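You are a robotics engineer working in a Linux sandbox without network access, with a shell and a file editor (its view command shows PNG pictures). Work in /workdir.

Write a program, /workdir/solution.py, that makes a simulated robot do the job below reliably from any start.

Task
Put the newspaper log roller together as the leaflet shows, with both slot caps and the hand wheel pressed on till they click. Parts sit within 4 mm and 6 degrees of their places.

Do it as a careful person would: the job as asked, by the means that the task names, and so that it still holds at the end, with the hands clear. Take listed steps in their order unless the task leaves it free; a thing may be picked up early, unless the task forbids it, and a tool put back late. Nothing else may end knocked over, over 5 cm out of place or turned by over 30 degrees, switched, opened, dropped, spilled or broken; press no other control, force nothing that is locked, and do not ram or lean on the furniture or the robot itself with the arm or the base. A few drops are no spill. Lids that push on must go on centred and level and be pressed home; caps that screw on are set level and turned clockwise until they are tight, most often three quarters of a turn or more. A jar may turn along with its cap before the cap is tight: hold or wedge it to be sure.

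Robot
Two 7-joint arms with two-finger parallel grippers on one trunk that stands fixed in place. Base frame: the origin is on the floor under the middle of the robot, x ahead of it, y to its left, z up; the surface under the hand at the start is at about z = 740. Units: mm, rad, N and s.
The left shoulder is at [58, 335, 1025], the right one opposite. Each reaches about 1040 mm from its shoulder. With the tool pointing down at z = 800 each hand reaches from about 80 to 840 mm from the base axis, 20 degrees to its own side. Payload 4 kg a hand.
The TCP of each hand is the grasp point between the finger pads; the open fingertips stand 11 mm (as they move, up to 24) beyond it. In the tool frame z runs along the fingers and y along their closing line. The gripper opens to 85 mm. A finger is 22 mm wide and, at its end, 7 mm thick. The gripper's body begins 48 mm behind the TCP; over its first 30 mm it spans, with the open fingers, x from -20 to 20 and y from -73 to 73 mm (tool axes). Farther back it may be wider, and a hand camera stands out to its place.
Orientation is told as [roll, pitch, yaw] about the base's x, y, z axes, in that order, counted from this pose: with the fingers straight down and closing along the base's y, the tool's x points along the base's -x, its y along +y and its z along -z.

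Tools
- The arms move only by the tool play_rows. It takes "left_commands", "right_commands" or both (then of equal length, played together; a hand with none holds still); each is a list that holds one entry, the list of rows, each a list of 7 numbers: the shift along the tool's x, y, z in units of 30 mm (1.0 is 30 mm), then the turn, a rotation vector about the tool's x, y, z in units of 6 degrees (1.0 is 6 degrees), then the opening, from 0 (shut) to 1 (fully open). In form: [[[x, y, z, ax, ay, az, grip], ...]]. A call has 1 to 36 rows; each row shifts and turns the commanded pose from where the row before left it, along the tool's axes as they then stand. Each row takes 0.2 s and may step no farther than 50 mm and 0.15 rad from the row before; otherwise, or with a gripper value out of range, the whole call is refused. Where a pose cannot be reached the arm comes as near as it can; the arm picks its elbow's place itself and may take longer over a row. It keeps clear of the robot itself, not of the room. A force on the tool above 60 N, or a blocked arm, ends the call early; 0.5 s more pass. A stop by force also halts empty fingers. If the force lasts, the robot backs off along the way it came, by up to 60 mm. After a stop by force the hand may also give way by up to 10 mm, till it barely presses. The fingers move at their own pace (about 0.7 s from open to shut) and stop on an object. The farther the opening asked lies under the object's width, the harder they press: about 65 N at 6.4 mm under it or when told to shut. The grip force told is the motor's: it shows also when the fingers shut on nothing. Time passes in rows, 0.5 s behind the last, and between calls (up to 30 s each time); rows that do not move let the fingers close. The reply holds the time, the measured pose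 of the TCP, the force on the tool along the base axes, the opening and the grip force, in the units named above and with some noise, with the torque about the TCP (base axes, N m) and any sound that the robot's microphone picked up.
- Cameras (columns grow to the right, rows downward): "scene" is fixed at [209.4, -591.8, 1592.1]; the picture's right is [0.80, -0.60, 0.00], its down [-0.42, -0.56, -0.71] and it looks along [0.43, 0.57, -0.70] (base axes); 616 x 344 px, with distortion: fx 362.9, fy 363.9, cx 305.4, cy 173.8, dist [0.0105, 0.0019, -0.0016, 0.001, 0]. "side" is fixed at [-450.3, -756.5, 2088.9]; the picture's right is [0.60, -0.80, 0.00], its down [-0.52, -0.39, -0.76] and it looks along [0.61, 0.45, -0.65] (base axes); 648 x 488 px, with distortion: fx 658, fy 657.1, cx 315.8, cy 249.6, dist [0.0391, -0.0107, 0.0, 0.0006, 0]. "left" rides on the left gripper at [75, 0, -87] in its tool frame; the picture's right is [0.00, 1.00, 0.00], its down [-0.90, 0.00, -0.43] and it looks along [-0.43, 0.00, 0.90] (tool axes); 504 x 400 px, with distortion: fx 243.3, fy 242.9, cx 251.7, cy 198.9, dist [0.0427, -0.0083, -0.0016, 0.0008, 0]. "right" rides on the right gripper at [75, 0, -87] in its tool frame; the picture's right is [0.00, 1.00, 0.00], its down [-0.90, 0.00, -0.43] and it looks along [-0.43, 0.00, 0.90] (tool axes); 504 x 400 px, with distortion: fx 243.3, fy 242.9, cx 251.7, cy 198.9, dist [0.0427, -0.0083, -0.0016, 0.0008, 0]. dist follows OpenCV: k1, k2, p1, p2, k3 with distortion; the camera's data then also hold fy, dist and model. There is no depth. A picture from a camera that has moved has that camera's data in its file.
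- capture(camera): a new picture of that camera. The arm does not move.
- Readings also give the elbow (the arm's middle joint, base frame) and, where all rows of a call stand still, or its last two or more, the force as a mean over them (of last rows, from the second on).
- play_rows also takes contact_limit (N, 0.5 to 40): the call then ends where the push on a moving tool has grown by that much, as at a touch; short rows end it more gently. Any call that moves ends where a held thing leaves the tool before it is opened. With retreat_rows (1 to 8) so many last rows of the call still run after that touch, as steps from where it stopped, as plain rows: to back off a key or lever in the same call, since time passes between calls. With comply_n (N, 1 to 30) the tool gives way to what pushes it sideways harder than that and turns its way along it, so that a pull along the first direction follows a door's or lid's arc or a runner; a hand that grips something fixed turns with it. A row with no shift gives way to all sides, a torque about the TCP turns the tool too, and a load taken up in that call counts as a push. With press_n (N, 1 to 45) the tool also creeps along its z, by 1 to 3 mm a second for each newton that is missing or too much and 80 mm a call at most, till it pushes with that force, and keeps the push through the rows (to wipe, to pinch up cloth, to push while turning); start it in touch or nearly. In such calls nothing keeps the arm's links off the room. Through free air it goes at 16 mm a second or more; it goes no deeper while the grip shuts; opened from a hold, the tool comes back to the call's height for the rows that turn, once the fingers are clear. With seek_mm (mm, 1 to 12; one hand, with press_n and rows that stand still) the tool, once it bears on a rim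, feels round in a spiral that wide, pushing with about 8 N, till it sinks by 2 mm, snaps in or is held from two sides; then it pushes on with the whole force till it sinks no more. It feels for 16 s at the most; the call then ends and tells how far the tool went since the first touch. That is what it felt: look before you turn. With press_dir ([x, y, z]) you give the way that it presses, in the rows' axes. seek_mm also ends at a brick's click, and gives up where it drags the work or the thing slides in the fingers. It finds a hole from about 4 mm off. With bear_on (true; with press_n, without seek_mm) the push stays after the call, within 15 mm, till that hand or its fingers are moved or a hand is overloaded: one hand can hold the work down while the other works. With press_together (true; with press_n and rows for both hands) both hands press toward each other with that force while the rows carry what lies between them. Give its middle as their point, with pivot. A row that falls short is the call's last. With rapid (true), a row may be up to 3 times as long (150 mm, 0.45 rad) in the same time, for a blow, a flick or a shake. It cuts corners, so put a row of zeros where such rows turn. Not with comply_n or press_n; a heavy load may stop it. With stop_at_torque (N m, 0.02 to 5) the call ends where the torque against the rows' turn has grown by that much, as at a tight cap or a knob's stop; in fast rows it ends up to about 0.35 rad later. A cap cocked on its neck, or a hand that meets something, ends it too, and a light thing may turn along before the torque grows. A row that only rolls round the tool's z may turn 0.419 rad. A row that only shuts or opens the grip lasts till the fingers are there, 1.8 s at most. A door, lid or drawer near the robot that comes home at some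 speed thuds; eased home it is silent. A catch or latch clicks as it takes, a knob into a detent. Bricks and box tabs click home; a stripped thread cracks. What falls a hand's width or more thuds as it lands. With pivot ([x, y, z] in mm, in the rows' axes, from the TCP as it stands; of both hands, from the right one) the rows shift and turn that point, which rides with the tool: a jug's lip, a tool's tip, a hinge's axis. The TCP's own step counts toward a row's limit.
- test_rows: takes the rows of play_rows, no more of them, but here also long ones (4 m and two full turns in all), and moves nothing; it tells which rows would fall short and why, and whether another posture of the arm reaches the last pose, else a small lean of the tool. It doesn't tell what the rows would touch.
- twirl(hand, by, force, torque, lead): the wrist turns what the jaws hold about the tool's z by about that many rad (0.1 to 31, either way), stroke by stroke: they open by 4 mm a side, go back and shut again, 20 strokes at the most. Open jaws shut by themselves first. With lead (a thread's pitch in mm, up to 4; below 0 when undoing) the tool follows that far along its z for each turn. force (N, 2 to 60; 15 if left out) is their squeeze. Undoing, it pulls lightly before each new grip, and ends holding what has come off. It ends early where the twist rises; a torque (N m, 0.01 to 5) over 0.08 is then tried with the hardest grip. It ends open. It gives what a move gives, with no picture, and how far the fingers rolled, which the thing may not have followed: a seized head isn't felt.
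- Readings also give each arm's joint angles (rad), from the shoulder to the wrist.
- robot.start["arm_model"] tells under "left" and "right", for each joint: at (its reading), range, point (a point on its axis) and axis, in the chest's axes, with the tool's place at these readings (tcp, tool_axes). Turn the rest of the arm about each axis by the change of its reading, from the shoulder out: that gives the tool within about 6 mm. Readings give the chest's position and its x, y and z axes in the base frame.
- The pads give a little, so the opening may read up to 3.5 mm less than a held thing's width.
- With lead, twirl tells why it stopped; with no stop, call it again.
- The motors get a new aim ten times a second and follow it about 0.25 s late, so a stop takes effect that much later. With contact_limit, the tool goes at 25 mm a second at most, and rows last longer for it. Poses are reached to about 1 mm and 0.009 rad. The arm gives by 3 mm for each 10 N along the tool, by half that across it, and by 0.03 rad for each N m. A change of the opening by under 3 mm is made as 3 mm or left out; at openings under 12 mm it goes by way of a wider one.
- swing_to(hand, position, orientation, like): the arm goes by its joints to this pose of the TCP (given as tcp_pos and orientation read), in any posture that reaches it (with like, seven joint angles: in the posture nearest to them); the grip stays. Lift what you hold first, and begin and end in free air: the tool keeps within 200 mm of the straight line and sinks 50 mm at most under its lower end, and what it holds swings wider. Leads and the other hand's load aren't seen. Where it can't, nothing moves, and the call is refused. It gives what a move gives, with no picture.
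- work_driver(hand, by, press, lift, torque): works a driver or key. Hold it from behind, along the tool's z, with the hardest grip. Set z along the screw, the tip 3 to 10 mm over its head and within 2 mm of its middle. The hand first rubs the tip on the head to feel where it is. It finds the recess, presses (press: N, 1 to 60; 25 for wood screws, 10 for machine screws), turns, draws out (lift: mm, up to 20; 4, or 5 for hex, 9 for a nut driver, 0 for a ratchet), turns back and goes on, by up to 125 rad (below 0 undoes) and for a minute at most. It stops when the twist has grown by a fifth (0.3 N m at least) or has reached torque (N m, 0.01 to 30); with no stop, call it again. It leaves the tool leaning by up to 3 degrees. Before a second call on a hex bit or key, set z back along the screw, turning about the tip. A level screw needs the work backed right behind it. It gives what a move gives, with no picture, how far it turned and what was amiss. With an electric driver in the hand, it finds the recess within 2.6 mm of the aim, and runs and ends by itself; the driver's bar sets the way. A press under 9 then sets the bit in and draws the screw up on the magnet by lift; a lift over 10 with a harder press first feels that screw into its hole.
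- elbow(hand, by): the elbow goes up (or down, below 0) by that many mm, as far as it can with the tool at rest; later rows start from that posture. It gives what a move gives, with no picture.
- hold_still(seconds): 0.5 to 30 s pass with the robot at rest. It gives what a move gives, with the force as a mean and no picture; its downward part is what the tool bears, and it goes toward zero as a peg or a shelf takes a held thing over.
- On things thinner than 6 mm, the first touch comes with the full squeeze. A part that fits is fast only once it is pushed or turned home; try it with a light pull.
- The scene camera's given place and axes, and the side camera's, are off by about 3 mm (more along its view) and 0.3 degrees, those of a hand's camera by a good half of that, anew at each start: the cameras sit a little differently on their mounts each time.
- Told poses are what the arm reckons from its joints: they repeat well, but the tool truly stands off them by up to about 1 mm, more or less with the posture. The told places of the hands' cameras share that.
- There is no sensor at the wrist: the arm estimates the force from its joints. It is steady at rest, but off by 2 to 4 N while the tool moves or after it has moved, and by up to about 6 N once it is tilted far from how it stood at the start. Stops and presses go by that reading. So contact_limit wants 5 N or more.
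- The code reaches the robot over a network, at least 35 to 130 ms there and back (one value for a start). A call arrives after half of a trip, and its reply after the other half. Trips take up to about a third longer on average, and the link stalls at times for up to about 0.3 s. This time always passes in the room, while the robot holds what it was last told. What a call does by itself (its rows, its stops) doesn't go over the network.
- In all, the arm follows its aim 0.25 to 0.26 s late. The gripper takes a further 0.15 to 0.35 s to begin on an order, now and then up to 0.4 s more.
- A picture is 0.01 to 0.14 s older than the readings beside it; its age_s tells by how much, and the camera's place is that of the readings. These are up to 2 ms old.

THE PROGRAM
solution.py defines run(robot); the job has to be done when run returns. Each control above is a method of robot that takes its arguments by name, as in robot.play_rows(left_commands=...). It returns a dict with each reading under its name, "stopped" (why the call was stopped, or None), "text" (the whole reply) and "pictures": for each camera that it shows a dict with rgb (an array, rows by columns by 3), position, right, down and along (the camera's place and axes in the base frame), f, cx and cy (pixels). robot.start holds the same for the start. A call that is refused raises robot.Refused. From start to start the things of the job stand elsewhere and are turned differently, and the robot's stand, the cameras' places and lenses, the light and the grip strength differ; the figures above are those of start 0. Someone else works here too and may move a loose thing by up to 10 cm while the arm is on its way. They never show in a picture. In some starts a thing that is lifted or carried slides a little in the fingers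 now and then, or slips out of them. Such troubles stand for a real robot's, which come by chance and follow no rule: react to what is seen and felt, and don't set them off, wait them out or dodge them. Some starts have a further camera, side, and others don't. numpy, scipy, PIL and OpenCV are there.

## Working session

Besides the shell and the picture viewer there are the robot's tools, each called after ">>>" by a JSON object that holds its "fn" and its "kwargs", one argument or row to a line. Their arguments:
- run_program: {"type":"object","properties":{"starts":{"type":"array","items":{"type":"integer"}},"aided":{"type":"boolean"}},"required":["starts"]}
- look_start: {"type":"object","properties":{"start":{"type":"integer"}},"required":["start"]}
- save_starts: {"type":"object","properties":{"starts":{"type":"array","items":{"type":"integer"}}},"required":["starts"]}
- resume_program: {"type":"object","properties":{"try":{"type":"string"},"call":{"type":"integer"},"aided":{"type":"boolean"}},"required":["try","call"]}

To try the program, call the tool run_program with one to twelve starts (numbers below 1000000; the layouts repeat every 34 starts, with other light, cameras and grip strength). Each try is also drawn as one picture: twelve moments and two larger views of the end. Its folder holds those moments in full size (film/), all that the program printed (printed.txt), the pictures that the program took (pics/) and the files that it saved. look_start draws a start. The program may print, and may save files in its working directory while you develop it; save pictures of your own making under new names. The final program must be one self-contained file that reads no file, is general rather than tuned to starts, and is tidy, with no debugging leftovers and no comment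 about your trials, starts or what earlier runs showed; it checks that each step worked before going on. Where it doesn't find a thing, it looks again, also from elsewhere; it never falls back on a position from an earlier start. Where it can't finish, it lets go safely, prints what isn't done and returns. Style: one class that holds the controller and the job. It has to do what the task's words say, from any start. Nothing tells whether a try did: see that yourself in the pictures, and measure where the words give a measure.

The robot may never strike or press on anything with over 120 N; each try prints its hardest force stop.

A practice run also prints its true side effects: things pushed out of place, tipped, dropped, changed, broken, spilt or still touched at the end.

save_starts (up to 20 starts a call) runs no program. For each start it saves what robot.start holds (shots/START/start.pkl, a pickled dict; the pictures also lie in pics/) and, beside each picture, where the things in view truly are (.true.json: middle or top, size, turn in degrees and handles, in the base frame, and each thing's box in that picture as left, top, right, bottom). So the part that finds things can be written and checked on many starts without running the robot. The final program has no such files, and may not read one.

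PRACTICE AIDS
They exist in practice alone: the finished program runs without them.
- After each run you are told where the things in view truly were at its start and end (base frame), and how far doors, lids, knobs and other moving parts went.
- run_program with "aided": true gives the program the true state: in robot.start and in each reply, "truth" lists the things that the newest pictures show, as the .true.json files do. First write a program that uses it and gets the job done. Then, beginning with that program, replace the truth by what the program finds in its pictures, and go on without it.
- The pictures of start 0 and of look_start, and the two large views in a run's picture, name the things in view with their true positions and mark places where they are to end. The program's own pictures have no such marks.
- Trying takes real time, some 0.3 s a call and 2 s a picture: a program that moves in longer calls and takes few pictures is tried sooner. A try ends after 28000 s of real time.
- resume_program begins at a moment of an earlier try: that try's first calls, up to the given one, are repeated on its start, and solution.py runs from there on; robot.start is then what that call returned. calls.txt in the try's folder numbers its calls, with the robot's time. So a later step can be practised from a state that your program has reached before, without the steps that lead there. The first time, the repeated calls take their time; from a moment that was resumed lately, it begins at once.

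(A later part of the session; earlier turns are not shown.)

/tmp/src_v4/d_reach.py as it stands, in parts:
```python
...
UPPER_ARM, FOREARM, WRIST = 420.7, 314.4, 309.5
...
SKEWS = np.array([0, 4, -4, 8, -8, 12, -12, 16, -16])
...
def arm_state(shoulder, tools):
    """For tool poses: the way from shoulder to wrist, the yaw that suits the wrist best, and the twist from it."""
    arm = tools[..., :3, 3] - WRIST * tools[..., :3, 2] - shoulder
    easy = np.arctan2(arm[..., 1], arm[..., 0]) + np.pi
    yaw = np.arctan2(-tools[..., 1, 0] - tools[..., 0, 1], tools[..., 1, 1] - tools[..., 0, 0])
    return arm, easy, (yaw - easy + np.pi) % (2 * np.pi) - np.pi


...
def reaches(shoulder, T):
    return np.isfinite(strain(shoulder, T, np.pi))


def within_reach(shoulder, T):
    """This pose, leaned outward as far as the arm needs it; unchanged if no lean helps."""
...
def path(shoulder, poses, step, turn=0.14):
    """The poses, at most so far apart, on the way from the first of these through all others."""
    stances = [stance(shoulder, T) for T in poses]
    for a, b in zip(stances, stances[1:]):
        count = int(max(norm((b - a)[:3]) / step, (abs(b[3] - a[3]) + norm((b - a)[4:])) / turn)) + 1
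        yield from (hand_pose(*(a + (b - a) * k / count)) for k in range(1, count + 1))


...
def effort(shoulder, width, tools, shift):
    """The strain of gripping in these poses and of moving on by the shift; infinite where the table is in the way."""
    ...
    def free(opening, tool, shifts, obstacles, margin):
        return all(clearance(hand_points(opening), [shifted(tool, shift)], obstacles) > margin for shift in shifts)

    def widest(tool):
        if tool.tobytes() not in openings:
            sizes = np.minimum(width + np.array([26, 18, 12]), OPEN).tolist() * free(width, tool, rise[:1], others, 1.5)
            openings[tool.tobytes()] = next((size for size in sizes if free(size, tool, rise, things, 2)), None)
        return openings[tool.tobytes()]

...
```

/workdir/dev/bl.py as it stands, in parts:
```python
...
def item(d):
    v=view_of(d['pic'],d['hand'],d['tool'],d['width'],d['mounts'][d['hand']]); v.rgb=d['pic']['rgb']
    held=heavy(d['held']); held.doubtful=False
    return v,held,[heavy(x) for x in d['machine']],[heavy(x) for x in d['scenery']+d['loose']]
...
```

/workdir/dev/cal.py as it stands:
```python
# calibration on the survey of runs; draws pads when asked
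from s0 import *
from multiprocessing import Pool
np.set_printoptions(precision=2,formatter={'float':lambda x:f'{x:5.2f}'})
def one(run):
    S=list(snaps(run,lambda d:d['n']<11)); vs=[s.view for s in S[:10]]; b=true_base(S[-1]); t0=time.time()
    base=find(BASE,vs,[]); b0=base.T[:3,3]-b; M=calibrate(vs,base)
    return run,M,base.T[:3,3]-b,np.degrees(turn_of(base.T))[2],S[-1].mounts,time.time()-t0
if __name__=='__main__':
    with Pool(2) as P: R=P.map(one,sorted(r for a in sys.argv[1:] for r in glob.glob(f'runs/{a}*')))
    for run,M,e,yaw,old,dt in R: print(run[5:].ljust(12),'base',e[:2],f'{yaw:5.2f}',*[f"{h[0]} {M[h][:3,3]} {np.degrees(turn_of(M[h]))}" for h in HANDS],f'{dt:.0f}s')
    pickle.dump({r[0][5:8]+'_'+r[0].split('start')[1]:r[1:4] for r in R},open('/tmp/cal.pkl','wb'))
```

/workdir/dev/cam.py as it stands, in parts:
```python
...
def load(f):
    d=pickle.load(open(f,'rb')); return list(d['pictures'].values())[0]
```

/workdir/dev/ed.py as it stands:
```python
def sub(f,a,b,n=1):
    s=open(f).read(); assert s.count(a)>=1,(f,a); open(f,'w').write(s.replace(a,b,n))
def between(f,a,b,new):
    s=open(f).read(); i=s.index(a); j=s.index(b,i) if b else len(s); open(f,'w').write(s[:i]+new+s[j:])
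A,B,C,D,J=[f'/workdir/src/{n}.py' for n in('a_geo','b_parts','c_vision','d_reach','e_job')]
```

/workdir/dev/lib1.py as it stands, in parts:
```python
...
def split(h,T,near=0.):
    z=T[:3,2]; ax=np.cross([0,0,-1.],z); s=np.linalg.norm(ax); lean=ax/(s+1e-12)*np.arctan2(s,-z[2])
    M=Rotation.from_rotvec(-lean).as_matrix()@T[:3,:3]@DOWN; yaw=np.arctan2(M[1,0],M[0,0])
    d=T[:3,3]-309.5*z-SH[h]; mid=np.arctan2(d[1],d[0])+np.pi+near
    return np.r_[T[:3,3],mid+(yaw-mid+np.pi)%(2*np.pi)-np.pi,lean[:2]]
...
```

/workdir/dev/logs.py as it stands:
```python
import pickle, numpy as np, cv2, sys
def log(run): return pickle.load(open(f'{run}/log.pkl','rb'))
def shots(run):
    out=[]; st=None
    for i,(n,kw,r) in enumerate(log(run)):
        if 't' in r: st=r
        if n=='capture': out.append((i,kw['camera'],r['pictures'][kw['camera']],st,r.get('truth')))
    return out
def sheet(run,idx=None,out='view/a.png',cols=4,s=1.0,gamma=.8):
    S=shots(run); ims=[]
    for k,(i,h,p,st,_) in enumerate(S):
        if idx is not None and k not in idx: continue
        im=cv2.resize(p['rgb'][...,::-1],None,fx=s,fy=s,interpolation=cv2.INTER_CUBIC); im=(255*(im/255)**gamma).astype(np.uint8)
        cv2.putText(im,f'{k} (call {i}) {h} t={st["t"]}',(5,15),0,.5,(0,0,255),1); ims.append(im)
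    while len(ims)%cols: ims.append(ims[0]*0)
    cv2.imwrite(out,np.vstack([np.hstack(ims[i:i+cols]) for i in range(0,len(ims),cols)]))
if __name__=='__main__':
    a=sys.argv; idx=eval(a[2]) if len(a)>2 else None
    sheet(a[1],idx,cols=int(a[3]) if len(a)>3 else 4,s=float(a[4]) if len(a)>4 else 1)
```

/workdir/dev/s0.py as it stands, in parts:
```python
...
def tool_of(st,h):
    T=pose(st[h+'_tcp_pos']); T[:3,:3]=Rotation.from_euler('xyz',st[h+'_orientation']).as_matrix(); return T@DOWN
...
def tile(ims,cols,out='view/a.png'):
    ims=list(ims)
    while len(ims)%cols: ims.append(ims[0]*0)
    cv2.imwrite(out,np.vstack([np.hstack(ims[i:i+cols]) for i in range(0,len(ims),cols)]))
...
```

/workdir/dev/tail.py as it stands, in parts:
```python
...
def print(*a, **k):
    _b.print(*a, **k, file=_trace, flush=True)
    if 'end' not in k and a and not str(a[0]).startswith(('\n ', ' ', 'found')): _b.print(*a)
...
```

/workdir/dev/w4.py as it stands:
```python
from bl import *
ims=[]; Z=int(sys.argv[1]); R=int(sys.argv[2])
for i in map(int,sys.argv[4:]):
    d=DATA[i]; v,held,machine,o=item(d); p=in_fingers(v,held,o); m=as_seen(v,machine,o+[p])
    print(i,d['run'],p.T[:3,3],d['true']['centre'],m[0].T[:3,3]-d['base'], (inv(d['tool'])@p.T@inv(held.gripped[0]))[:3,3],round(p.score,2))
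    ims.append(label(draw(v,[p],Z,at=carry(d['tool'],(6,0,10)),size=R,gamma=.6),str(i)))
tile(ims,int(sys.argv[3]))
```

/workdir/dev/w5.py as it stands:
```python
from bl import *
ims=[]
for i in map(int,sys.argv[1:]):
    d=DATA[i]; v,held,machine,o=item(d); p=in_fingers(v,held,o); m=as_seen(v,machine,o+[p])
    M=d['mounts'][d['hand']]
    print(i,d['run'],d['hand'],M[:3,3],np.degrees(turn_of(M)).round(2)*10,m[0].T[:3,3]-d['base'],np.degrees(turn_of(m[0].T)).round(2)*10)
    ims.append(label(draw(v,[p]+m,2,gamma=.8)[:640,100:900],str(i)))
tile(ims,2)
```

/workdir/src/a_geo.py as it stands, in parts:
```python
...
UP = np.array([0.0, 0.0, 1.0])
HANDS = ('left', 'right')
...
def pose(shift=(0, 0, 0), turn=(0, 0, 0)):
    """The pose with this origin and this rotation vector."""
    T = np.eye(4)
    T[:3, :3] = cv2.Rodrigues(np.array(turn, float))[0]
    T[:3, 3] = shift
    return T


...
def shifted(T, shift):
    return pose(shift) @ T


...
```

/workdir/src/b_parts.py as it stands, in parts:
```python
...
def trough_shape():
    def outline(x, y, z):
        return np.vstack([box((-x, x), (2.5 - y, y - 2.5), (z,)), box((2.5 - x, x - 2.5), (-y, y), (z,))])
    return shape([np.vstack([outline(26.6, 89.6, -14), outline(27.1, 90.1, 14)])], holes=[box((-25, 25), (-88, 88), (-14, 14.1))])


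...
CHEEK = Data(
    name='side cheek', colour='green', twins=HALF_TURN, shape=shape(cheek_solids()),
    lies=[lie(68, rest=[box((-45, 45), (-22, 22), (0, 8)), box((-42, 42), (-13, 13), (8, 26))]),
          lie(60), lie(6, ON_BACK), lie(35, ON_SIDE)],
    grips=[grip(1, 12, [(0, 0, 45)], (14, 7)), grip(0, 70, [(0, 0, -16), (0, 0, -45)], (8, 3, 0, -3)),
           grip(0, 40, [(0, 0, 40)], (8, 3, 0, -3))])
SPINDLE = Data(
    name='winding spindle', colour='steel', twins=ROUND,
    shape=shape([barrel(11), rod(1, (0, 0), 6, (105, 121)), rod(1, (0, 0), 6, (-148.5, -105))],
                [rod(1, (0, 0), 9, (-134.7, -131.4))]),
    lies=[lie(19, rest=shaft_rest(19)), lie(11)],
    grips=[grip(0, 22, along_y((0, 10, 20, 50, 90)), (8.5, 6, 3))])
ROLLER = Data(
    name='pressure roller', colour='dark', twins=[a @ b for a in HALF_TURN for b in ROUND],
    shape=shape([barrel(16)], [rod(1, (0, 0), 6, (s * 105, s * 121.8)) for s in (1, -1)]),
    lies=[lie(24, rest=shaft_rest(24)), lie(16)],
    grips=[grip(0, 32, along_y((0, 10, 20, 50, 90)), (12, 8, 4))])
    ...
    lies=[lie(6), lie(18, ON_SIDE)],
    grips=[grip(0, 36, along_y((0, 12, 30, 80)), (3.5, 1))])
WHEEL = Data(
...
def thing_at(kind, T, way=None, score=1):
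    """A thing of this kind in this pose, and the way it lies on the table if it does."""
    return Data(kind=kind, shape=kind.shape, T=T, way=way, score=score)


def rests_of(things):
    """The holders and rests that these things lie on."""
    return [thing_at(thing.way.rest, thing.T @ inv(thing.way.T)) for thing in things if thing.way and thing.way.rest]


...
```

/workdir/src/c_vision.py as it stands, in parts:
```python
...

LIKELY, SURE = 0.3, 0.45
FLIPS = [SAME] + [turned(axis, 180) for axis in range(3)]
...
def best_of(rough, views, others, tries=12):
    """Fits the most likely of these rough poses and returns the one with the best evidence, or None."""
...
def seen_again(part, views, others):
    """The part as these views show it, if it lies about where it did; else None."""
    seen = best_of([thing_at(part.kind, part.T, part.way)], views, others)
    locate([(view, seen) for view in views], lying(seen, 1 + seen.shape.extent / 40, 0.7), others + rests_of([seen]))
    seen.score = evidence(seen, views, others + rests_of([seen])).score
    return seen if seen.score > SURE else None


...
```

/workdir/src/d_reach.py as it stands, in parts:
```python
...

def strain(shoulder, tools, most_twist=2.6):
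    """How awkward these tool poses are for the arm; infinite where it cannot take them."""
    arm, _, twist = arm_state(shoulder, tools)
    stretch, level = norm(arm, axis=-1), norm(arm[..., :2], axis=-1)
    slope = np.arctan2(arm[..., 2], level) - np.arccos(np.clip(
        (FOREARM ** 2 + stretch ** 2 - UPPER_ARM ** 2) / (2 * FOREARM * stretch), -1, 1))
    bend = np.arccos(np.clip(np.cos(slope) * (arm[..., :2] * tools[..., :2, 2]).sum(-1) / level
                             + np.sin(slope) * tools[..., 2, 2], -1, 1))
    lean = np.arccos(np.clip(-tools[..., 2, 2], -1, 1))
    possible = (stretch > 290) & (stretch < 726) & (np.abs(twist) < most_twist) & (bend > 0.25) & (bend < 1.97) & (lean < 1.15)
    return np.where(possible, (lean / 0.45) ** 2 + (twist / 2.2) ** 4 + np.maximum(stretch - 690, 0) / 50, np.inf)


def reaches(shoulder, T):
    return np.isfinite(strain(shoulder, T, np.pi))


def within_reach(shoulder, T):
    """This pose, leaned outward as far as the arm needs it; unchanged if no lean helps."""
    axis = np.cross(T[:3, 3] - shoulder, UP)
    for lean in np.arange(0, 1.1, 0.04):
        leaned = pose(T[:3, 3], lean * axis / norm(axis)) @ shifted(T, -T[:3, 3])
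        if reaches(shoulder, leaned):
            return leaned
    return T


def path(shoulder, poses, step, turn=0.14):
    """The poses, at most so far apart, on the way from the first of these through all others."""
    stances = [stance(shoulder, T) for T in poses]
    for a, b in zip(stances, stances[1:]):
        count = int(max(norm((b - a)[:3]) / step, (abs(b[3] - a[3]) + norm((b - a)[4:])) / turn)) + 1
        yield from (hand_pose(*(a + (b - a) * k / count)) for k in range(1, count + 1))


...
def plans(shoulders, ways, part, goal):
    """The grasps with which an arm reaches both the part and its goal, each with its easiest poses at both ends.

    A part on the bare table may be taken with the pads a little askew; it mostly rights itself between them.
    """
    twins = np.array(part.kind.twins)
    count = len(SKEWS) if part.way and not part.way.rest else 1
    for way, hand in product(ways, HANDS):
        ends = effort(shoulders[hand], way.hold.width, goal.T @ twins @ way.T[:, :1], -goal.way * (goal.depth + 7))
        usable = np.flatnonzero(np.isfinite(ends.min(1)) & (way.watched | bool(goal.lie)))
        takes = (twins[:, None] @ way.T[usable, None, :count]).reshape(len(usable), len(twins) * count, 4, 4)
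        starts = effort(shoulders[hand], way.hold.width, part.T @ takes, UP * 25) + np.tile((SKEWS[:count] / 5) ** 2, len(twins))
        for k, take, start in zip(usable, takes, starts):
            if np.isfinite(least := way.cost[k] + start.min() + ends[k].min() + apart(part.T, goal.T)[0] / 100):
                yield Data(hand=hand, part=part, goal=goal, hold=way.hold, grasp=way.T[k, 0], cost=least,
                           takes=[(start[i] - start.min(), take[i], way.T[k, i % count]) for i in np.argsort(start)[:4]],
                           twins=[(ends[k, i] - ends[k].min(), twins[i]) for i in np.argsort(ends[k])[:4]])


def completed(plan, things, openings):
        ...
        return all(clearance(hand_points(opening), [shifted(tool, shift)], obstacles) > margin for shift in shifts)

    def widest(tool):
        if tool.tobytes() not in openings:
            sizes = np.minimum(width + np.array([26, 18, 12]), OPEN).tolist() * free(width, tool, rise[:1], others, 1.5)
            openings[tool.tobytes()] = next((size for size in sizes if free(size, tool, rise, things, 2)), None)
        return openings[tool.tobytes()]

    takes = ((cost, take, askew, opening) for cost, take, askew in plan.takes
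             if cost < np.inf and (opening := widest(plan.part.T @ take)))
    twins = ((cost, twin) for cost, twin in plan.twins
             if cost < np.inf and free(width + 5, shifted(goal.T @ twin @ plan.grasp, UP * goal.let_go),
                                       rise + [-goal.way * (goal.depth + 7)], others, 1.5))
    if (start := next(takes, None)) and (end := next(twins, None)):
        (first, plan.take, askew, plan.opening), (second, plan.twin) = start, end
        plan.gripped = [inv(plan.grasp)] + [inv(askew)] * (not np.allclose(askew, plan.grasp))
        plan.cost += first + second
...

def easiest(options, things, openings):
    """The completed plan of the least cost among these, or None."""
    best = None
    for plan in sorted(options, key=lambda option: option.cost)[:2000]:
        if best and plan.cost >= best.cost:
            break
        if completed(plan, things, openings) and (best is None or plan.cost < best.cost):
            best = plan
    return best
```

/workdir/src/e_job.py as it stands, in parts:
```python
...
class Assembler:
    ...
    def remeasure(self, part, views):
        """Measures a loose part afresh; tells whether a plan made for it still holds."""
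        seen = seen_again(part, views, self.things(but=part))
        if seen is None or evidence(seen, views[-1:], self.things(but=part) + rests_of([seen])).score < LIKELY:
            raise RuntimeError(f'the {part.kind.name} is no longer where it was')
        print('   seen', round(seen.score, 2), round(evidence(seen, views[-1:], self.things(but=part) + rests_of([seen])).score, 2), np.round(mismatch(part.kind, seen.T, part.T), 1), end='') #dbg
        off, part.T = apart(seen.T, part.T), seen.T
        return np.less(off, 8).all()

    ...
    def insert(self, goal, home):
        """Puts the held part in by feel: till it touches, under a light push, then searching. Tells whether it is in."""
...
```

View /workdir/view/a.png

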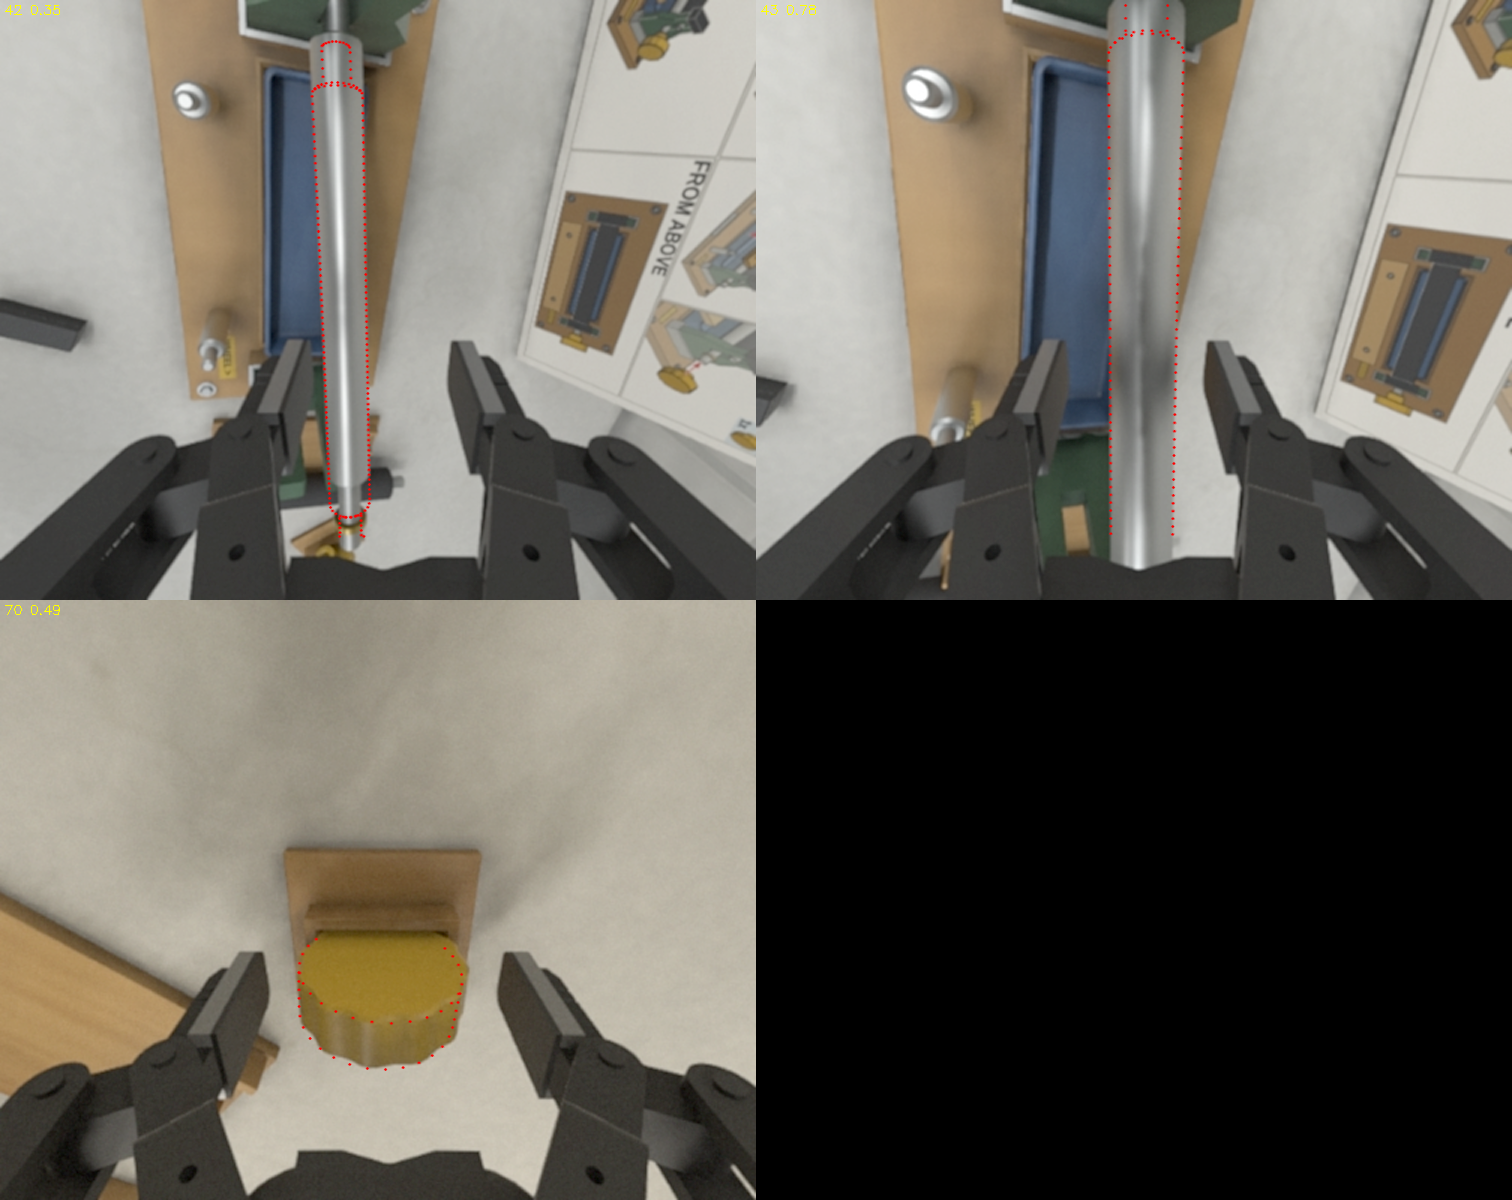

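```bash
cd /workdir && python3 - <<'E'
import sys; sys.path.insert(0,'dev')
from ed import *
sub(C,"""    seen = best_of([thing_at(part.kind, part.T, part.way)], views, others)
""","""    slides = (0, 16, -16) if part.kind in (SPINDLE, ROLLER) else [0]
    seen = best_of([thing_at(part.kind, part.T @ pose((0, y, 0)), part.way) for y in slides], views, others)
""")
sub(J,"rests_of([seen])).score < LIKELY:","rests_of([seen])).score < FAINT:")
sub(C,"LIKELY, SURE = 0.3, 0.45","FAINT, LIKELY, SURE = 0.18, 0.3, 0.45")
E
python3 dev/bp.py 019 020 | grep -E "spindle|roller"; cat dev/jq.py; python3 - <<'E'
import sys; sys.path.insert(0,'/workdir/dev')
from s0 import *
L=log('runs/020_start19')
for h in HANDS: print([j['range'] for j in L[0][2]['arm_model'][h]['joints']] if 'joints' in L[0][2]['arm_model'][h] else L[0][2]['arm_model'][h])
last=None
for i,(n,kw,r) in enumerate(L):
    if 'left_commands' in kw:
        q=np.array(r['left_joint angles'])
        if last is None or abs(q[2]-last[2])>.15: print(i,np.round(r['left_tcp_pos']),q.round(2).tolist(),np.round(r['left_elbow'])); last=q
E
```

```text
 roller 26 [0.  0.1 0.1] [0.3 0.5 0.3] score [0.8, 0.84, 0.88] last [0.84, 0.85, 0.91] bad []
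spindle 28 [ 1.  -0.1 -0.2] [0.9 0.8 1.1] score [0.61, 0.62, 0.73] last [0.57, 0.62, 0.73] bad [('019_6', 58, [1, 2, -5], [1, 0, -6], 0.69), ('019_6', 59, [1, 1, -3], [1, 1, -4], 0.71), ('020_21', 27, [4, 0, 0], [3, 0, 0], 0.63)]
# joint ranges per run
from s0 import *
for r in sorted(r for a in sys.argv[1:] for r in glob.glob(f'runs/{a}*')):
    L=log(r); s=r[5:]
    for h in HANDS:
        I=[i for i,x in enumerate(L) if 't' in x[2]]; Q=np.array([L[i][2][h+'_joint angles'] for i in I]); k=Q[:,1].argmin()
        s+=f" {h[0]} q1 {Q[:,0].min():.1f}..{Q[:,0].max():.1f} q2min {Q[k,1]:.2f}@{I[k]} {np.array(L[I[k]][2][h+'_tcp_pos']).astype(int)} q3 {Q[:,2].min():.1f}..{Q[:,2].max():.1f} q5 {Q[:,4].min():.1f}..{Q[:,4].max():.1f}|"
    print(s, 'short:',sum('out of reach' in x[2].get('text','') for x in L))
{'at': [-0.90984, 0.08116, -0.05829, 1.56765, 0.00733, 1.48685, -2.28725], 'range': [[-3.05433, 3.05433], [-2.19911, 2.19911], [-3.05433, 3.05433], [0.03491, 2.53073], [-3.05433, 3.05433], [-2.04204, 2.04204], [-3.05433, 3.05433]], 'point': [[60.0, 330.0, -128.4], [55.8, 333.3, 0.0], [61.2, 350.7, 209.7], [76.5, 359.9, 419.4], [218.2, 512.1, 403.2], [287.9, 591.4, 395.0], [288.4, 592.3, 227.5]], 'axis': [[0.0, 0.0, -1.0], [-0.7894, 0.6139, 0.0], [0.0498, 0.064, 0.9967], [-0.7525, 0.6586, -0.0047], [0.6569, 0.7499, -0.0779], [-0.7521, 0.6591, 0.0026], [0.0021, 0.0063, -1.0]], 'slides': [False, False, False, False, False, False, False], 'tcp': [288.7, 593.2, 85.5], 'tool_axes': [[-1.0, 0.003, -0.0021], [0.003, 1.0, 0.0063], [0.0021, 0.0063, -1.0]]}
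{'at': [-0.06475, 0.52622, -0.70738, 1.29277, 0.33545, 1.44094, 2.52567], 'range': [[-3.05433, 3.05433], [-2.19911, 2.19911], [-3.05433, 3.05433], [0.03491, 2.53073], [-3.05433, 3.05433], [-2.04204, 2.04204], [-3.05433, 3.05433]], 'point': [[60.0, -330.0, -128.4], [59.7, -335.4, 0.0], [164.7, -348.6, 181.9], [266.9, -350.3, 365.9], [432.2, -225.7, 340.9], [517.8, -164.8, 327.2], [517.6, -164.7, 159.7]], 'axis': [[0.0, 0.0, 1.0], [0.0647, 0.9979, 0.0], [-0.5013, 0.0325, -0.8647], [-0.5115, 0.7949, 0.3264], [-0.8087, -0.5737, 0.1298], [-0.5786, 0.8156, 0.0], [0.0002, 0.0001, 1.0]], 'slides': [False, False, False, False, False, False, False], 'tcp': [517.6, -164.7, 17.7], 'tool_axes': [[-1.0, -0.001, 0.0002], [-0.001, 1.0, -0.0001], [-0.0002, -0.0001, -1.0]]}
2 [ 288.  594. 1110.] [-0.94, 0.09, -0.09, 1.56, 0.01, 1.49, -1.15] [  77.  362. 1444.]
3 [ 329.  479. 1059.] [-0.75, 0.01, -0.25, 1.81, 0.01, 1.32, 0.15] [  59.  336. 1446.]
15 [ 504.  431. 1050.] [-0.61, 0.25, -0.45, 1.61, 0.08, 1.1, 0.16] [ 138.  392. 1434.]
19 [ 715.  171. 1039.] [0.15, 0.59, -0.28, 1.22, 0.39, 0.92, -0.52] [ 289.  301. 1376.]
23 [630. 150. 938.] [-0.13, 0.79, -0.7, 1.22, 0.35, 1.14, 0.72] [ 353.  375. 1323.]
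25 [590. 184. 844.] [0.22, 0.73, -0.14, 1.5, 0.23, 0.86, -0.96] [ 333.  273. 1340.]
33 [691.   3. 830.] [0.3, 1.22, -0.61, 0.56, 0.49, 1.39, 0.97] [ 439.  220. 1172.]
49 [707. 360. 933.] [-0.18, 0.7, -0.26, 1.3, 0.25, 0.86, -0.22] [ 323.  385. 1348.]
91 [ 330.  480. 1060.] [-0.54, 0.01, -0.03, 1.8, 0.0, 1.33, 0.16] [  62.  337. 1446.]
143 [ 681. -110.  939.] [0.65, 1.08, -0.2, 0.47, 0.39, 1.36, -0.76] [ 357.  109. 1224.]
187 [514. 105. 791.] [0.2, 0.81, -0.43, 1.61, 0.44, 0.8, 0.75] [ 359.  276. 1316.]
192 [ 330.  480. 1060.] [-0.49, 0.01, 0.02, 1.81, 0.0, 1.33, 0.15] [  61.  336. 1446.]
212 [561. 192. 959.] [-0.02, 0.52, -0.27, 1.5, -0.05, 1.03, 1.04] [ 268.  339. 1391.]
214 [482. 163. 902.] [0.01, 0.56, -0.55, 1.69, 0.34, 0.98, 1.95] [ 280.  333. 1383.]
216 [524. 150. 903.] [0.27, 0.59, -0.15, 1.54, 0.1, 1.02, 0.68] [ 285.  273. 1376.]
218 [538. 193. 903.] [0.44, 0.58, 0.25, 1.56, -0.16, 1.02, -0.61] [ 272.  238. 1376.]
220 [497. 208. 903.] [0.72, 0.55, 0.67, 1.72, -0.39, 1.01, -1.87] [ 232.  189. 1382.]
222 [514. 167. 835.] [0.23, 0.66, -0.17, 1.68, 0.14, 0.82, 0.86] [ 311.  276. 1358.]
235 [ 329.  479. 1060.] [-0.21, -0.01, 0.3, 1.82, -0.0, 1.32, 0.15] [  58.  335. 1446.]
247 [ 476.  380. 1079.] [-0.02, 0.11, 0.13, 1.66, -0.04, 1.18, 0.17] [ 108.  337. 1443.]
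255 [601. 102. 970.] [0.24, 0.63, -0.12, 1.25, -0.11, 1.14, 0.93] [ 302.  277. 1365.]
257 [487.  98. 902.] [0.24, 0.6, -0.41, 1.58, 0.27, 1.02, 2.03] [ 289.  281. 1375.]
259 [525.  80. 903.] [0.47, 0.64, -0.04, 1.43, 0.02, 1.07, 0.74] [ 287.  221. 1362.]
261 [545. 121. 903.] [0.63, 0.66, 0.39, 1.43, -0.26, 1.1, -0.55] [ 273.  182. 1356.]
263 [506. 141. 903.] [0.89, 0.64, 0.79, 1.62, -0.49, 1.09, -1.81] [ 226.  137. 1360.]
265 [ 331.  481. 1059.] [0.43, -0.01, 0.94, 1.83, 0.01, 1.32, 0.15] [  62.  338. 1446.]
291 [ 726.  429. 1044.] [0.12, 0.73, 0.71, 0.96, -0.58, 1.3, 0.46] [ 342.  302. 1336.]
295 [ 514.  110. 1049.] [1.11, 0.43, 0.92, 1.48, -0.3, 1.2, -0.19] [ 146.  173. 1405.]
297 [632. 151. 940.] [0.45, 0.71, 0.46, 1.24, -0.52, 1.19, 1.31] [ 312.  215. 1342.]
299 [484. 102. 902.] [0.6, 0.55, 0.17, 1.61, -0.1, 0.99, 2.35] [ 244.  210. 1384.]
301 [524.  84. 903.] [0.8, 0.68, 0.55, 1.44, -0.37, 1.13, 1.06] [ 250.  143. 1351.]
303 [543. 124. 903.] [0.92, 0.78, 0.95, 1.47, -0.65, 1.23, -0.24] [ 248.   97. 1321.]
305 [506. 143. 903.] [1.1, 0.88, 1.32, 1.63, -0.87, 1.34, -1.5] [ 216.   42. 1288.]
328 [ 435.  469. 1070.] [1.48, -0.29, 1.64, 1.75, 0.26, 1.17, 0.12] [  61.  444. 1430.]
330 [ 656.  470. 1064.] [2.32, -0.69, 2.07, 1.19, 0.64, 1.27, -0.13] [ 250.  513. 1353.]
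336 [561. 192. 959.] [2.59, -0.86, 1.81, 1.53, 0.75, 1.23, 0.42] [ 334.  484. 1305.]
338 [536.  45. 959.] [3.06, -1.08, 1.6, 1.28, 1.09, 1.65, 1.4] [ 428.  348. 1228.]
360 [ 330.  479. 1061.] [1.08, -0.21, 1.4, 1.83, 0.21, 1.35, -0.1] [  31.  406. 1438.]
372 [ 434.  470. 1069.] [1.47, -0.31, 1.6, 1.75, 0.3, 1.18, 0.08] [  60.  454. 1427.]
374 [ 656.  470. 1063.] [2.31, -0.7, 2.05, 1.18, 0.66, 1.28, -0.14] [ 251.  516. 1350.]
380 [561. 191. 958.] [2.58, -0.87, 1.8, 1.54, 0.76, 1.23, 0.41] [ 335.  487. 1302.]
385 [565.  54. 980.] [3.06, -1.05, 1.64, 1.16, 1.06, 1.66, 0.33] [ 421.  348. 1240.]
```

```bash
cd /workdir
python3 - <<'E'
import sys; sys.path.insert(0,'/workdir/dev')
from s0 import *
for r in sorted(glob.glob('runs/018*')+glob.glob('runs/019*')+glob.glob('runs/020*')):
    L=log(r); out=[]
    for i,(n,kw,x) in enumerate(L):
        if kw.get('contact_limit',0)>20:
            h='left' if 'left_commands' in kw else 'right'; F=np.array(x[h+'_wrist_force']); T=tool_of(x,h)
            p=next(y[2] for y in L[i-1::-1] if 't' in y[2]); d=norm(T[:3,3]-p[h+'_tcp_pos'])
            out.append(f"{'W' if x[h+'_grip_width']>49 else 'c%d'%x[h+'_grip_width']}/{np.degrees(np.arccos(-T[2,2])):.0f}° g{x[h+'_grip_force']:.0f} L{kw['contact_limit']} F{norm(F):.0f} d{d:.0f}{'*' if 'snap' in str(x.get('heard')) else ''}")
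    print(r[5:],' | '.join(out))
E
```

```text
018_start10 
018_start11 c18/0° g47 L22 F4 d1* | c18/2° g47 L22 F3 d2* | W/1° g47 L22 F3 d0 | W/1° g47 L31 F5 d2*
018_start12 c18/13° g45 L22 F3 d2* | c18/0° g45 L22 F3 d1* | W/1° g45 L22 F5 d2*
018_start3 
018_start6 c18/12° g38 L22 F1 d1* | c18/3° g38 L22 F2 d1 | c18/3° g38 L31 F3 d1* | W/1° g38 L22 F4 d1*
018_start7 c18/4° g39 L22 F2 d0 | c18/4° g39 L31 F1 d2* | c18/1° g39 L22 F1 d1*
018_start8 c18/0° g39 L22 F5 d1* | W/1° g39 L22 F4 d0 | W/1° g38 L31 F4 d2*
018_start9 c18/22° g42 L22 F5 d0 | c18/23° g43 L31 F2 d2* | c46/50° g42 L22 F2 d2* | W/1° g42 L22 F3 d0 | W/1° g42 L31 F4 d2*
019_start10 c18/0° g38 L22 F3 d1*
019_start11 
019_start12 
019_start6 c18/0° g38 L22 F2 d1* | c18/3° g38 L22 F3 d1 | c18/3° g38 L31 F2 d2*
020_start13 c18/1° g37 L22 F3 d2* | c18/0° g37 L22 F1 d2* | W/1° g38 L22 F4 d2*
020_start14 c46/61° g30 L22 F4 d1 | c40/61° g31 L31 F5 d26* | c18/2° g30 L22 F3 d2* | W/1° g31 L22 F3 d2 | W/2° g31 L31 F5 d6 | W/7° g30 L40 F4 d22 | W/13° g30 L40 F2 d13 | W/2° g31 L22 F3 d3*
020_start15 c18/12° g53 L22 F4 d1 | c18/12° g52 L31 F3 d2* | c18/3° g52 L22 F2 d1 | c18/3° g52 L31 F5 d1 | c18/3° g52 L40 F5 d2* | W/0° g53 L22 F4 d0 | W/1° g52 L31 F4 d0 | W/5° g52 L40 F5 d3*
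020_start16 c18/12° g39 L22 F2 d1* | c18/21° g39 L22 F3 d2* | W/1° g38 L22 F4 d1*
020_start17 c18/0° g60 L22 F2 d1 | c18/1° g61 L31 F3 d2* | c18/15° g61 L22 F2 d0 | c18/15° g61 L31 F4 d1 | c18/16° g61 L40 F5 d2* | W/0° g61 L22 F4 d0 | W/1° g61 L31 F4 d2*
020_start18 c18/21° g34 L22 F1 d1 | c18/22° g34 L31 F1 d2* | c18/2° g34 L22 F1 d2* | W/1° g34 L22 F3 d1*
020_start19 c18/21° g47 L22 F3 d1 | c18/21° g46 L31 F3 d2* | c18/0° g47 L22 F2 d1*
020_start20 c18/3° g39 L22 F2 d1 | c18/4° g39 L31 F2 d2* | c18/8° g39 L22 F2 d1* | W/0° g38 L22 F3 d1*
020_start21 c18/3° g56 L22 F3 d1 | c18/3° g56 L31 F4 d0 | c18/3° g56 L40 F4 d2* | c18/1° g56 L22 F1 d1*
020_start22 
```

```bash
cd /workdir && cat > dev/st.py <<'E'
# how the insertions went
import sys,glob,re,collections
S=collections.defaultdict(list)
for r in sorted(r for a in sys.argv[1:] for r in glob.glob(f'runs/{a}*')):
    kind=None
    for l in open(r+'/trace.txt'):
        m=re.match(r'\s+\d+ \w+ (\w+) (left|right)',l)
        if m: kind=m[1] if 'STOPOVER' not in l else 'stop'
        m=re.match(r'\s+(inserted|pushed|sought|tried)[^\[]*\[([^\]]*)\]',l)
        if m:
            v=[float(x) for x in m[2].split()]; d=-v[1] if kind=='wheel' else v[2]
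            if m[1]=='inserted': S[kind].append([r[5:8]+'_'+r.split('start')[1],d])
            else: S[kind][-1].append(f'{m[1][0]}{d:.0f}')
import numpy as np
for k,L in S.items():
    D=np.array([x[1] for x in L if len(x)==2]); print(k,len(L),'direct',len(D),f'{D.mean():.1f}+-{D.std():.1f} max {D.max():.1f}',' '.join(f"{x[0]}:{x[1]:.0f}{''.join(x[2:])}" for x in L if len(x)>2))
E
python3 dev/st.py 018 019 020
```

```text
trough 22 direct 19 1.0+-1.3 max 2.4 018_7:6p6s0 020_15:14p10s6 020_19:5p5s2
cheek 43 direct 29 1.2+-1.0 max 4.6 018_7:19p2 018_7:21p4 019_11:19p2 020_14:9p9s6 020_14:18p5 020_17:16p16s-2 020_17:17p0 020_18:17p17s14 020_18:21p21s0 020_19:21p21s1 020_20:17p-0 020_22:22p22s16 020_22:15p15s13 020_22:17p17s16
spindle 21 direct 18 0.2+-1.1 max 2.5 019_10:65p65s64 019_10:66p66s66 019_10:67p66s67
roller 17 direct 16 0.6+-1.1 max 4.1 018_11:34p34s1
cap 55 direct 8 1.0+-0.7 max 1.7 018_11:8p1 018_11:9p9s1 018_12:9p2 018_6:10p9s1 018_7:9p9s1 018_7:8p8s-0 018_8:8p-1 018_8:8p0 018_9:10p10s1 018_9:8p8s-1 019_10:8p1 019_10:11p11s11 019_10:11p11s11 019_10:11p11s11 019_10:12p12s11 019_10:12p12s12 019_10:12p12s12 019_10:10p10s10 019_10:10p10s10 019_10:10p10s10 019_10:10p10s10 019_10:11p11s11 019_10:9p9s9 019_10:10p10s10 019_10:10p10s10 019_10:9p9s9 019_10:10p10s10 019_10:10p10s10 019_10:10p10s10 019_10:10p10s10 019_10:11p10s11 019_10:10p10s10 019_6:9p9s1 020_14:10p10s1 020_14:9p8s0 020_15:8p9s1 020_16:8p8s0 020_17:7p7s7 020_17:6p6s-3 020_18:8p9s-0 020_18:7p7s-1 020_19:11p11s2 020_19:9p2 020_20:8p8s-0 020_20:8p8s1 020_21:9p9s1 020_21:10p10s2
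board 14 direct 7 8.1+-1.2 max 9.7 018_6:13p-0 018_9:15p15s1 020_14:15p15s7 020_15:15p14s0 020_16:14p3 020_17:13p13s-2 020_18:15p3
wheel 14 direct 11 -2.0+-1.2 max 1.6 020_14:9p8s8 020_14:9p9s-4 020_17:7p-3
stop 1 direct 1 0.1+-0.0 max 0.1 
```

```bash
cd /workdir && python3 - <<'E'
import sys; sys.path.insert(0,'dev')
from ed import *
between(D,"def strain(","def reaches",'''def corner(a, b, opposite):
    """The angle between two sides of a triangle."""
    return np.arccos(np.clip((a * a + b * b - opposite * opposite) / (2 * a * b), -1, 1))


def strain(shoulder, tools, most_twist=2.6):
    """How awkward these tool poses are for the arm; infinite where it cannot take them, or only with its elbow upright."""
    arm, _, twist = arm_state(shoulder, tools)
    stretch, level = norm(arm, axis=-1), norm(arm[..., :2], axis=-1)
    rise = np.arctan2(arm[..., 2], level)
    upper, fore = rise + corner(UPPER_ARM, stretch, FOREARM), rise - corner(FOREARM, stretch, UPPER_ARM)
    outward = (arm[..., :2] * tools[..., :2, 2]).sum(-1) / level
    bend = np.arccos(np.clip(np.cos(fore) * outward + np.sin(fore) * tools[..., 2, 2], -1, 1))
    lean = np.arccos(np.clip(-tools[..., 2, 2], -1, 1))
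    possible = ((stretch > 290) & (stretch < 726) & (upper < 1.42) & (bend > 0.25) & (bend < 1.97)
                & (lean < 1.15) & (np.abs(twist) < most_twist))
    return np.where(possible, (lean / 0.45) ** 2 + (twist / 2.2) ** 4 + np.maximum(stretch - 690, 0) / 50, np.inf)


''')
between(D,"def within_reach(","def path(",'''def within_reach(shoulder, T):
    """This pose, leaned outward or inward as far as the arm needs it; unchanged if no lean helps."""
    axis = np.cross(T[:3, 3] - shoulder, UP)
    leans = np.outer(sorted(0.04 * np.arange(-15, 28), key=abs), axis / norm(axis))
    leaned = np.tile(T, (len(leans), 1, 1))
    leaned[:, :3, :3] = Rotation.from_rotvec(leans).as_matrix() @ T[:3, :3]
    return leaned[reaches(shoulder, leaned).argmax()]


''')
sub(D,"""    count = len(SKEWS) if part.way and not part.way.rest else 1
    for way, hand in product(ways, HANDS):
        ends = effort(shoulders[hand], way.hold.width, goal.T @ twins @ way.T[:, :1], -goal.way * (goal.depth + 7))
""","""    count = len(SKEWS) if part.way and not part.way.rest else 1
    for way, hand in product(ways, HANDS):
        ends = effort(shoulders[hand], way.hold.width, goal.T @ twins @ way.T[:, :1], -goal.way * (goal.depth + 7))
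""")
sub(D,"yield Data(hand=hand, part=part","yield Data(hand=hand, shoulder=shoulders[hand], part=part")
between(D,"    takes = ((cost, take, askew, opening)","def easiest",'''    def arrives(twin, grasp):
        tool = shifted(goal.T @ twin @ grasp, UP * goal.let_go)
        return reaches(plan.shoulder, tool) and free(width + 5, tool, rise + [-goal.way * (goal.depth + 7)], others, 1.5)

    for first, plan.take, askew in plan.takes:
        if first < np.inf and (opening := widest(plan.part.T @ plan.take)):
            options = [plan.grasp] + [askew] * (not np.allclose(askew, plan.grasp))
            for second, plan.twin in plan.twins:
                if second < np.inf and all(arrives(plan.twin, grasp) for grasp in options):
                    plan.opening, plan.gripped, plan.cost = opening, list(inv(options)), plan.cost + first + second
                    return plan
            break
    return None


''')
sub(B,"outline(26.6, 89.6, -14), outline(27.1, 90.1, 14)","outline(26.8, 89.8, -14), outline(27.35, 90.3, 14)")
sub(B,"(3.5, 1))","(4.3, 1))")
sub('dev/bl.py',"held.doubtful=False","held.doubtful=3<d['true']['tilt']<87 and held.kind is CHEEK")
E
python3 dev/bl.py trough;  python3 dev/bl.py cheek; cat dev/p1.py | head -40
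```

```text
 trough n33 rel [-0.1 -0.1  0.9]+-[0.6 0.5 0.9] own [ 0.1 -0.3  0.3]+-[0.7 1.  1. ] slide [-0.9  0.1  0.6]+-[1.1 0.6 1.8] >1.5:0.00 0.50s
      3 140=020_15:[-1,2,5]t12/8 141=020_15:[-1,1,4]t5/5 142=020_15:[0,1,5]t4/5
e cheek n67 rel [-0.3 -0.5  1.1]+-[1.8 0.6 2.4] own [-0.1  0.2  0.9]+-[1.8 0.7 2.3] slide [-0.5  0.2  0.4]+-[2.1 0.7 4.4] >1.5:0.09 0.27s
      11 112=020_14:[2,0,4] 113=020_14:[1,0,15] 185=020_17:[0,0,7] 207=020_18:[1,-1,-5] 209=020_18:[-1,-1,-5] 210=020_18:[-1,-1,-5] 211=020_18:[-4,-1,2]t7/2 212=020_18:[-8,-1,2] 213=020_18:[-8,0,1] 214=020_18:[-8,-1,1] 304=020_22:[0,0,4]t16/17
# offline planner test on the recorded first survey of runs: plans of all steps
from s0 import *
for r in sorted(r for a in sys.argv[1:] for r in glob.glob(f'runs/{a}*')):
    s=next(snaps(r,lambda d:d['n']==10)); A=Assembler(Data(start=log(r)[0][2])); A.machine,A.scenery,A.loose=s.machine,s.scenery,s.loose; out=[]
    for st in STEPS:
        t0=time.time(); base=A.machine[0].T; g=Data(**{**vars(st),'T':base@st.T,'way':base[:3,:3]@st.way})
        p=A.plan_for([q for q in A.loose if q.kind is st.kind],g,{})
        if p is None: out.append(f'{st.kind.name} NONE'); p=Data(part=[q for q in A.loose if q.kind is st.kind][0])
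        else:
            pk=p.part.T@p.take; pl=g.T@p.twin@p.grasp; ln=lambda T:round(np.degrees(np.arccos(min(1,-T[2,2]))))
            out.append(f'{st.kind.name[-5:]} {p.hand[0]} c{p.cost:.1f} w{p.hold.width}+{p.opening-p.hold.width} l{ln(pk)}/{ln(pl)} {time.time()-t0:.0f}s')
        A.loose=[q for q in A.loose if q is not p.part]; A.scenery+=rests_of([p.part]); A.machine.append(thing_at(st.kind,g.T))
    print(r[-7:],'|'.join(out))
```

```bash
cd /workdir && sed -i "s/held.doubtful=3<d\['true'\]\['tilt'\]<87 and held.kind is CHEEK/held.doubtful=bool(os.environ.get('DOUBT'))/; s/^from s0 import \*/from s0 import *\nimport os/" dev/bl.py && DOUBT=1 python3 dev/bl.py cheek; python3 - <<'E'
import pickle,numpy as np
R=pickle.load(open('/tmp/bl.pkl','rb'))
print([(r['i'],r['tilt'],round(r['est_tilt'],1),r['e'].round(1).tolist()) for r in R if abs(r['tilt']-r['est_tilt'])>1.3])
E
DOUBT=1 python3 dev/w4.py 2 130 4 211 212 113 207
```

```text
e cheek n67 rel [-0.3 -0.5  1.2]+-[1.2 0.6 1.5] own [-0.1  0.2  1. ]+-[1.2 0.7 1.3] slide [-0.5  0.2  0.4]+-[2.1 0.7 4.4] >1.5:0.15 1.10s
      11 113=020_14:[-3,0,1] 207=020_18:[1,-1,-4] 208=020_18:[-3,-2,1] 209=020_18:[-1,-1,-5] 211=020_18:[-4,-1,2]t7/2 212=020_18:[-3,-1,2] 213=020_18:[-3,0,1] 214=020_18:[-3,-1,1] 252=020_20:[-3,0,2] 298=020_22:[-1,0,4] 304=020_22:[0,0,4]t16/17
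[(112, 0, np.float64(3.6), [-2.0, -0.2, 3.2]), (113, 0, np.float64(4.2), [-3.4, -0.3, 0.7]), (208, 1, np.float64(2.7), [-3.4, -2.2, 1.3]), (211, 7, np.float64(1.9), [-3.7, -1.2, 2.1]), (213, 1, np.float64(3.7), [-3.0, -0.2, 0.9]), (214, 1, np.float64(3.7), [-3.2, -1.3, 0.9]), (252, 0, np.float64(4.8), [-3.1, 0.2, 2.4]), (297, 0, np.float64(1.4), [-1.0, -0.6, 3.3]), (300, 11, np.float64(9.5), [1.1, -0.2, -0.0]), (302, 16, np.float64(17.3), [-1.0, -1.1, 3.1]), (303, 15, np.float64(16.6), [-2.2, -0.4, 1.9])]
211 020_18 [ 641.1 -211.4  872.8] [645.0, -211.0, 871.0] [-0.2  0.8 -0.3] [ 0.1  0.2 -1. ] 0.93
212 020_18 [ 638.9 -208.4  844.7] [642.0, -208.0, 843.0] [-0.   0.7 -0. ] [-1.6  0.2 -0.3] 0.9
113 020_14 [ 636.4 -111.3  835.4] [640.0, -112.0, 835.0] [-0.   1.  -0.4] [-5.9  0.1 19.4] 0.92
207 020_18 [ 640.6 -211.6  866.7] [641.0, -211.0, 870.0] [-1.7  0.6  0.4] [-2.5  0.1  3.7] 0.7
```

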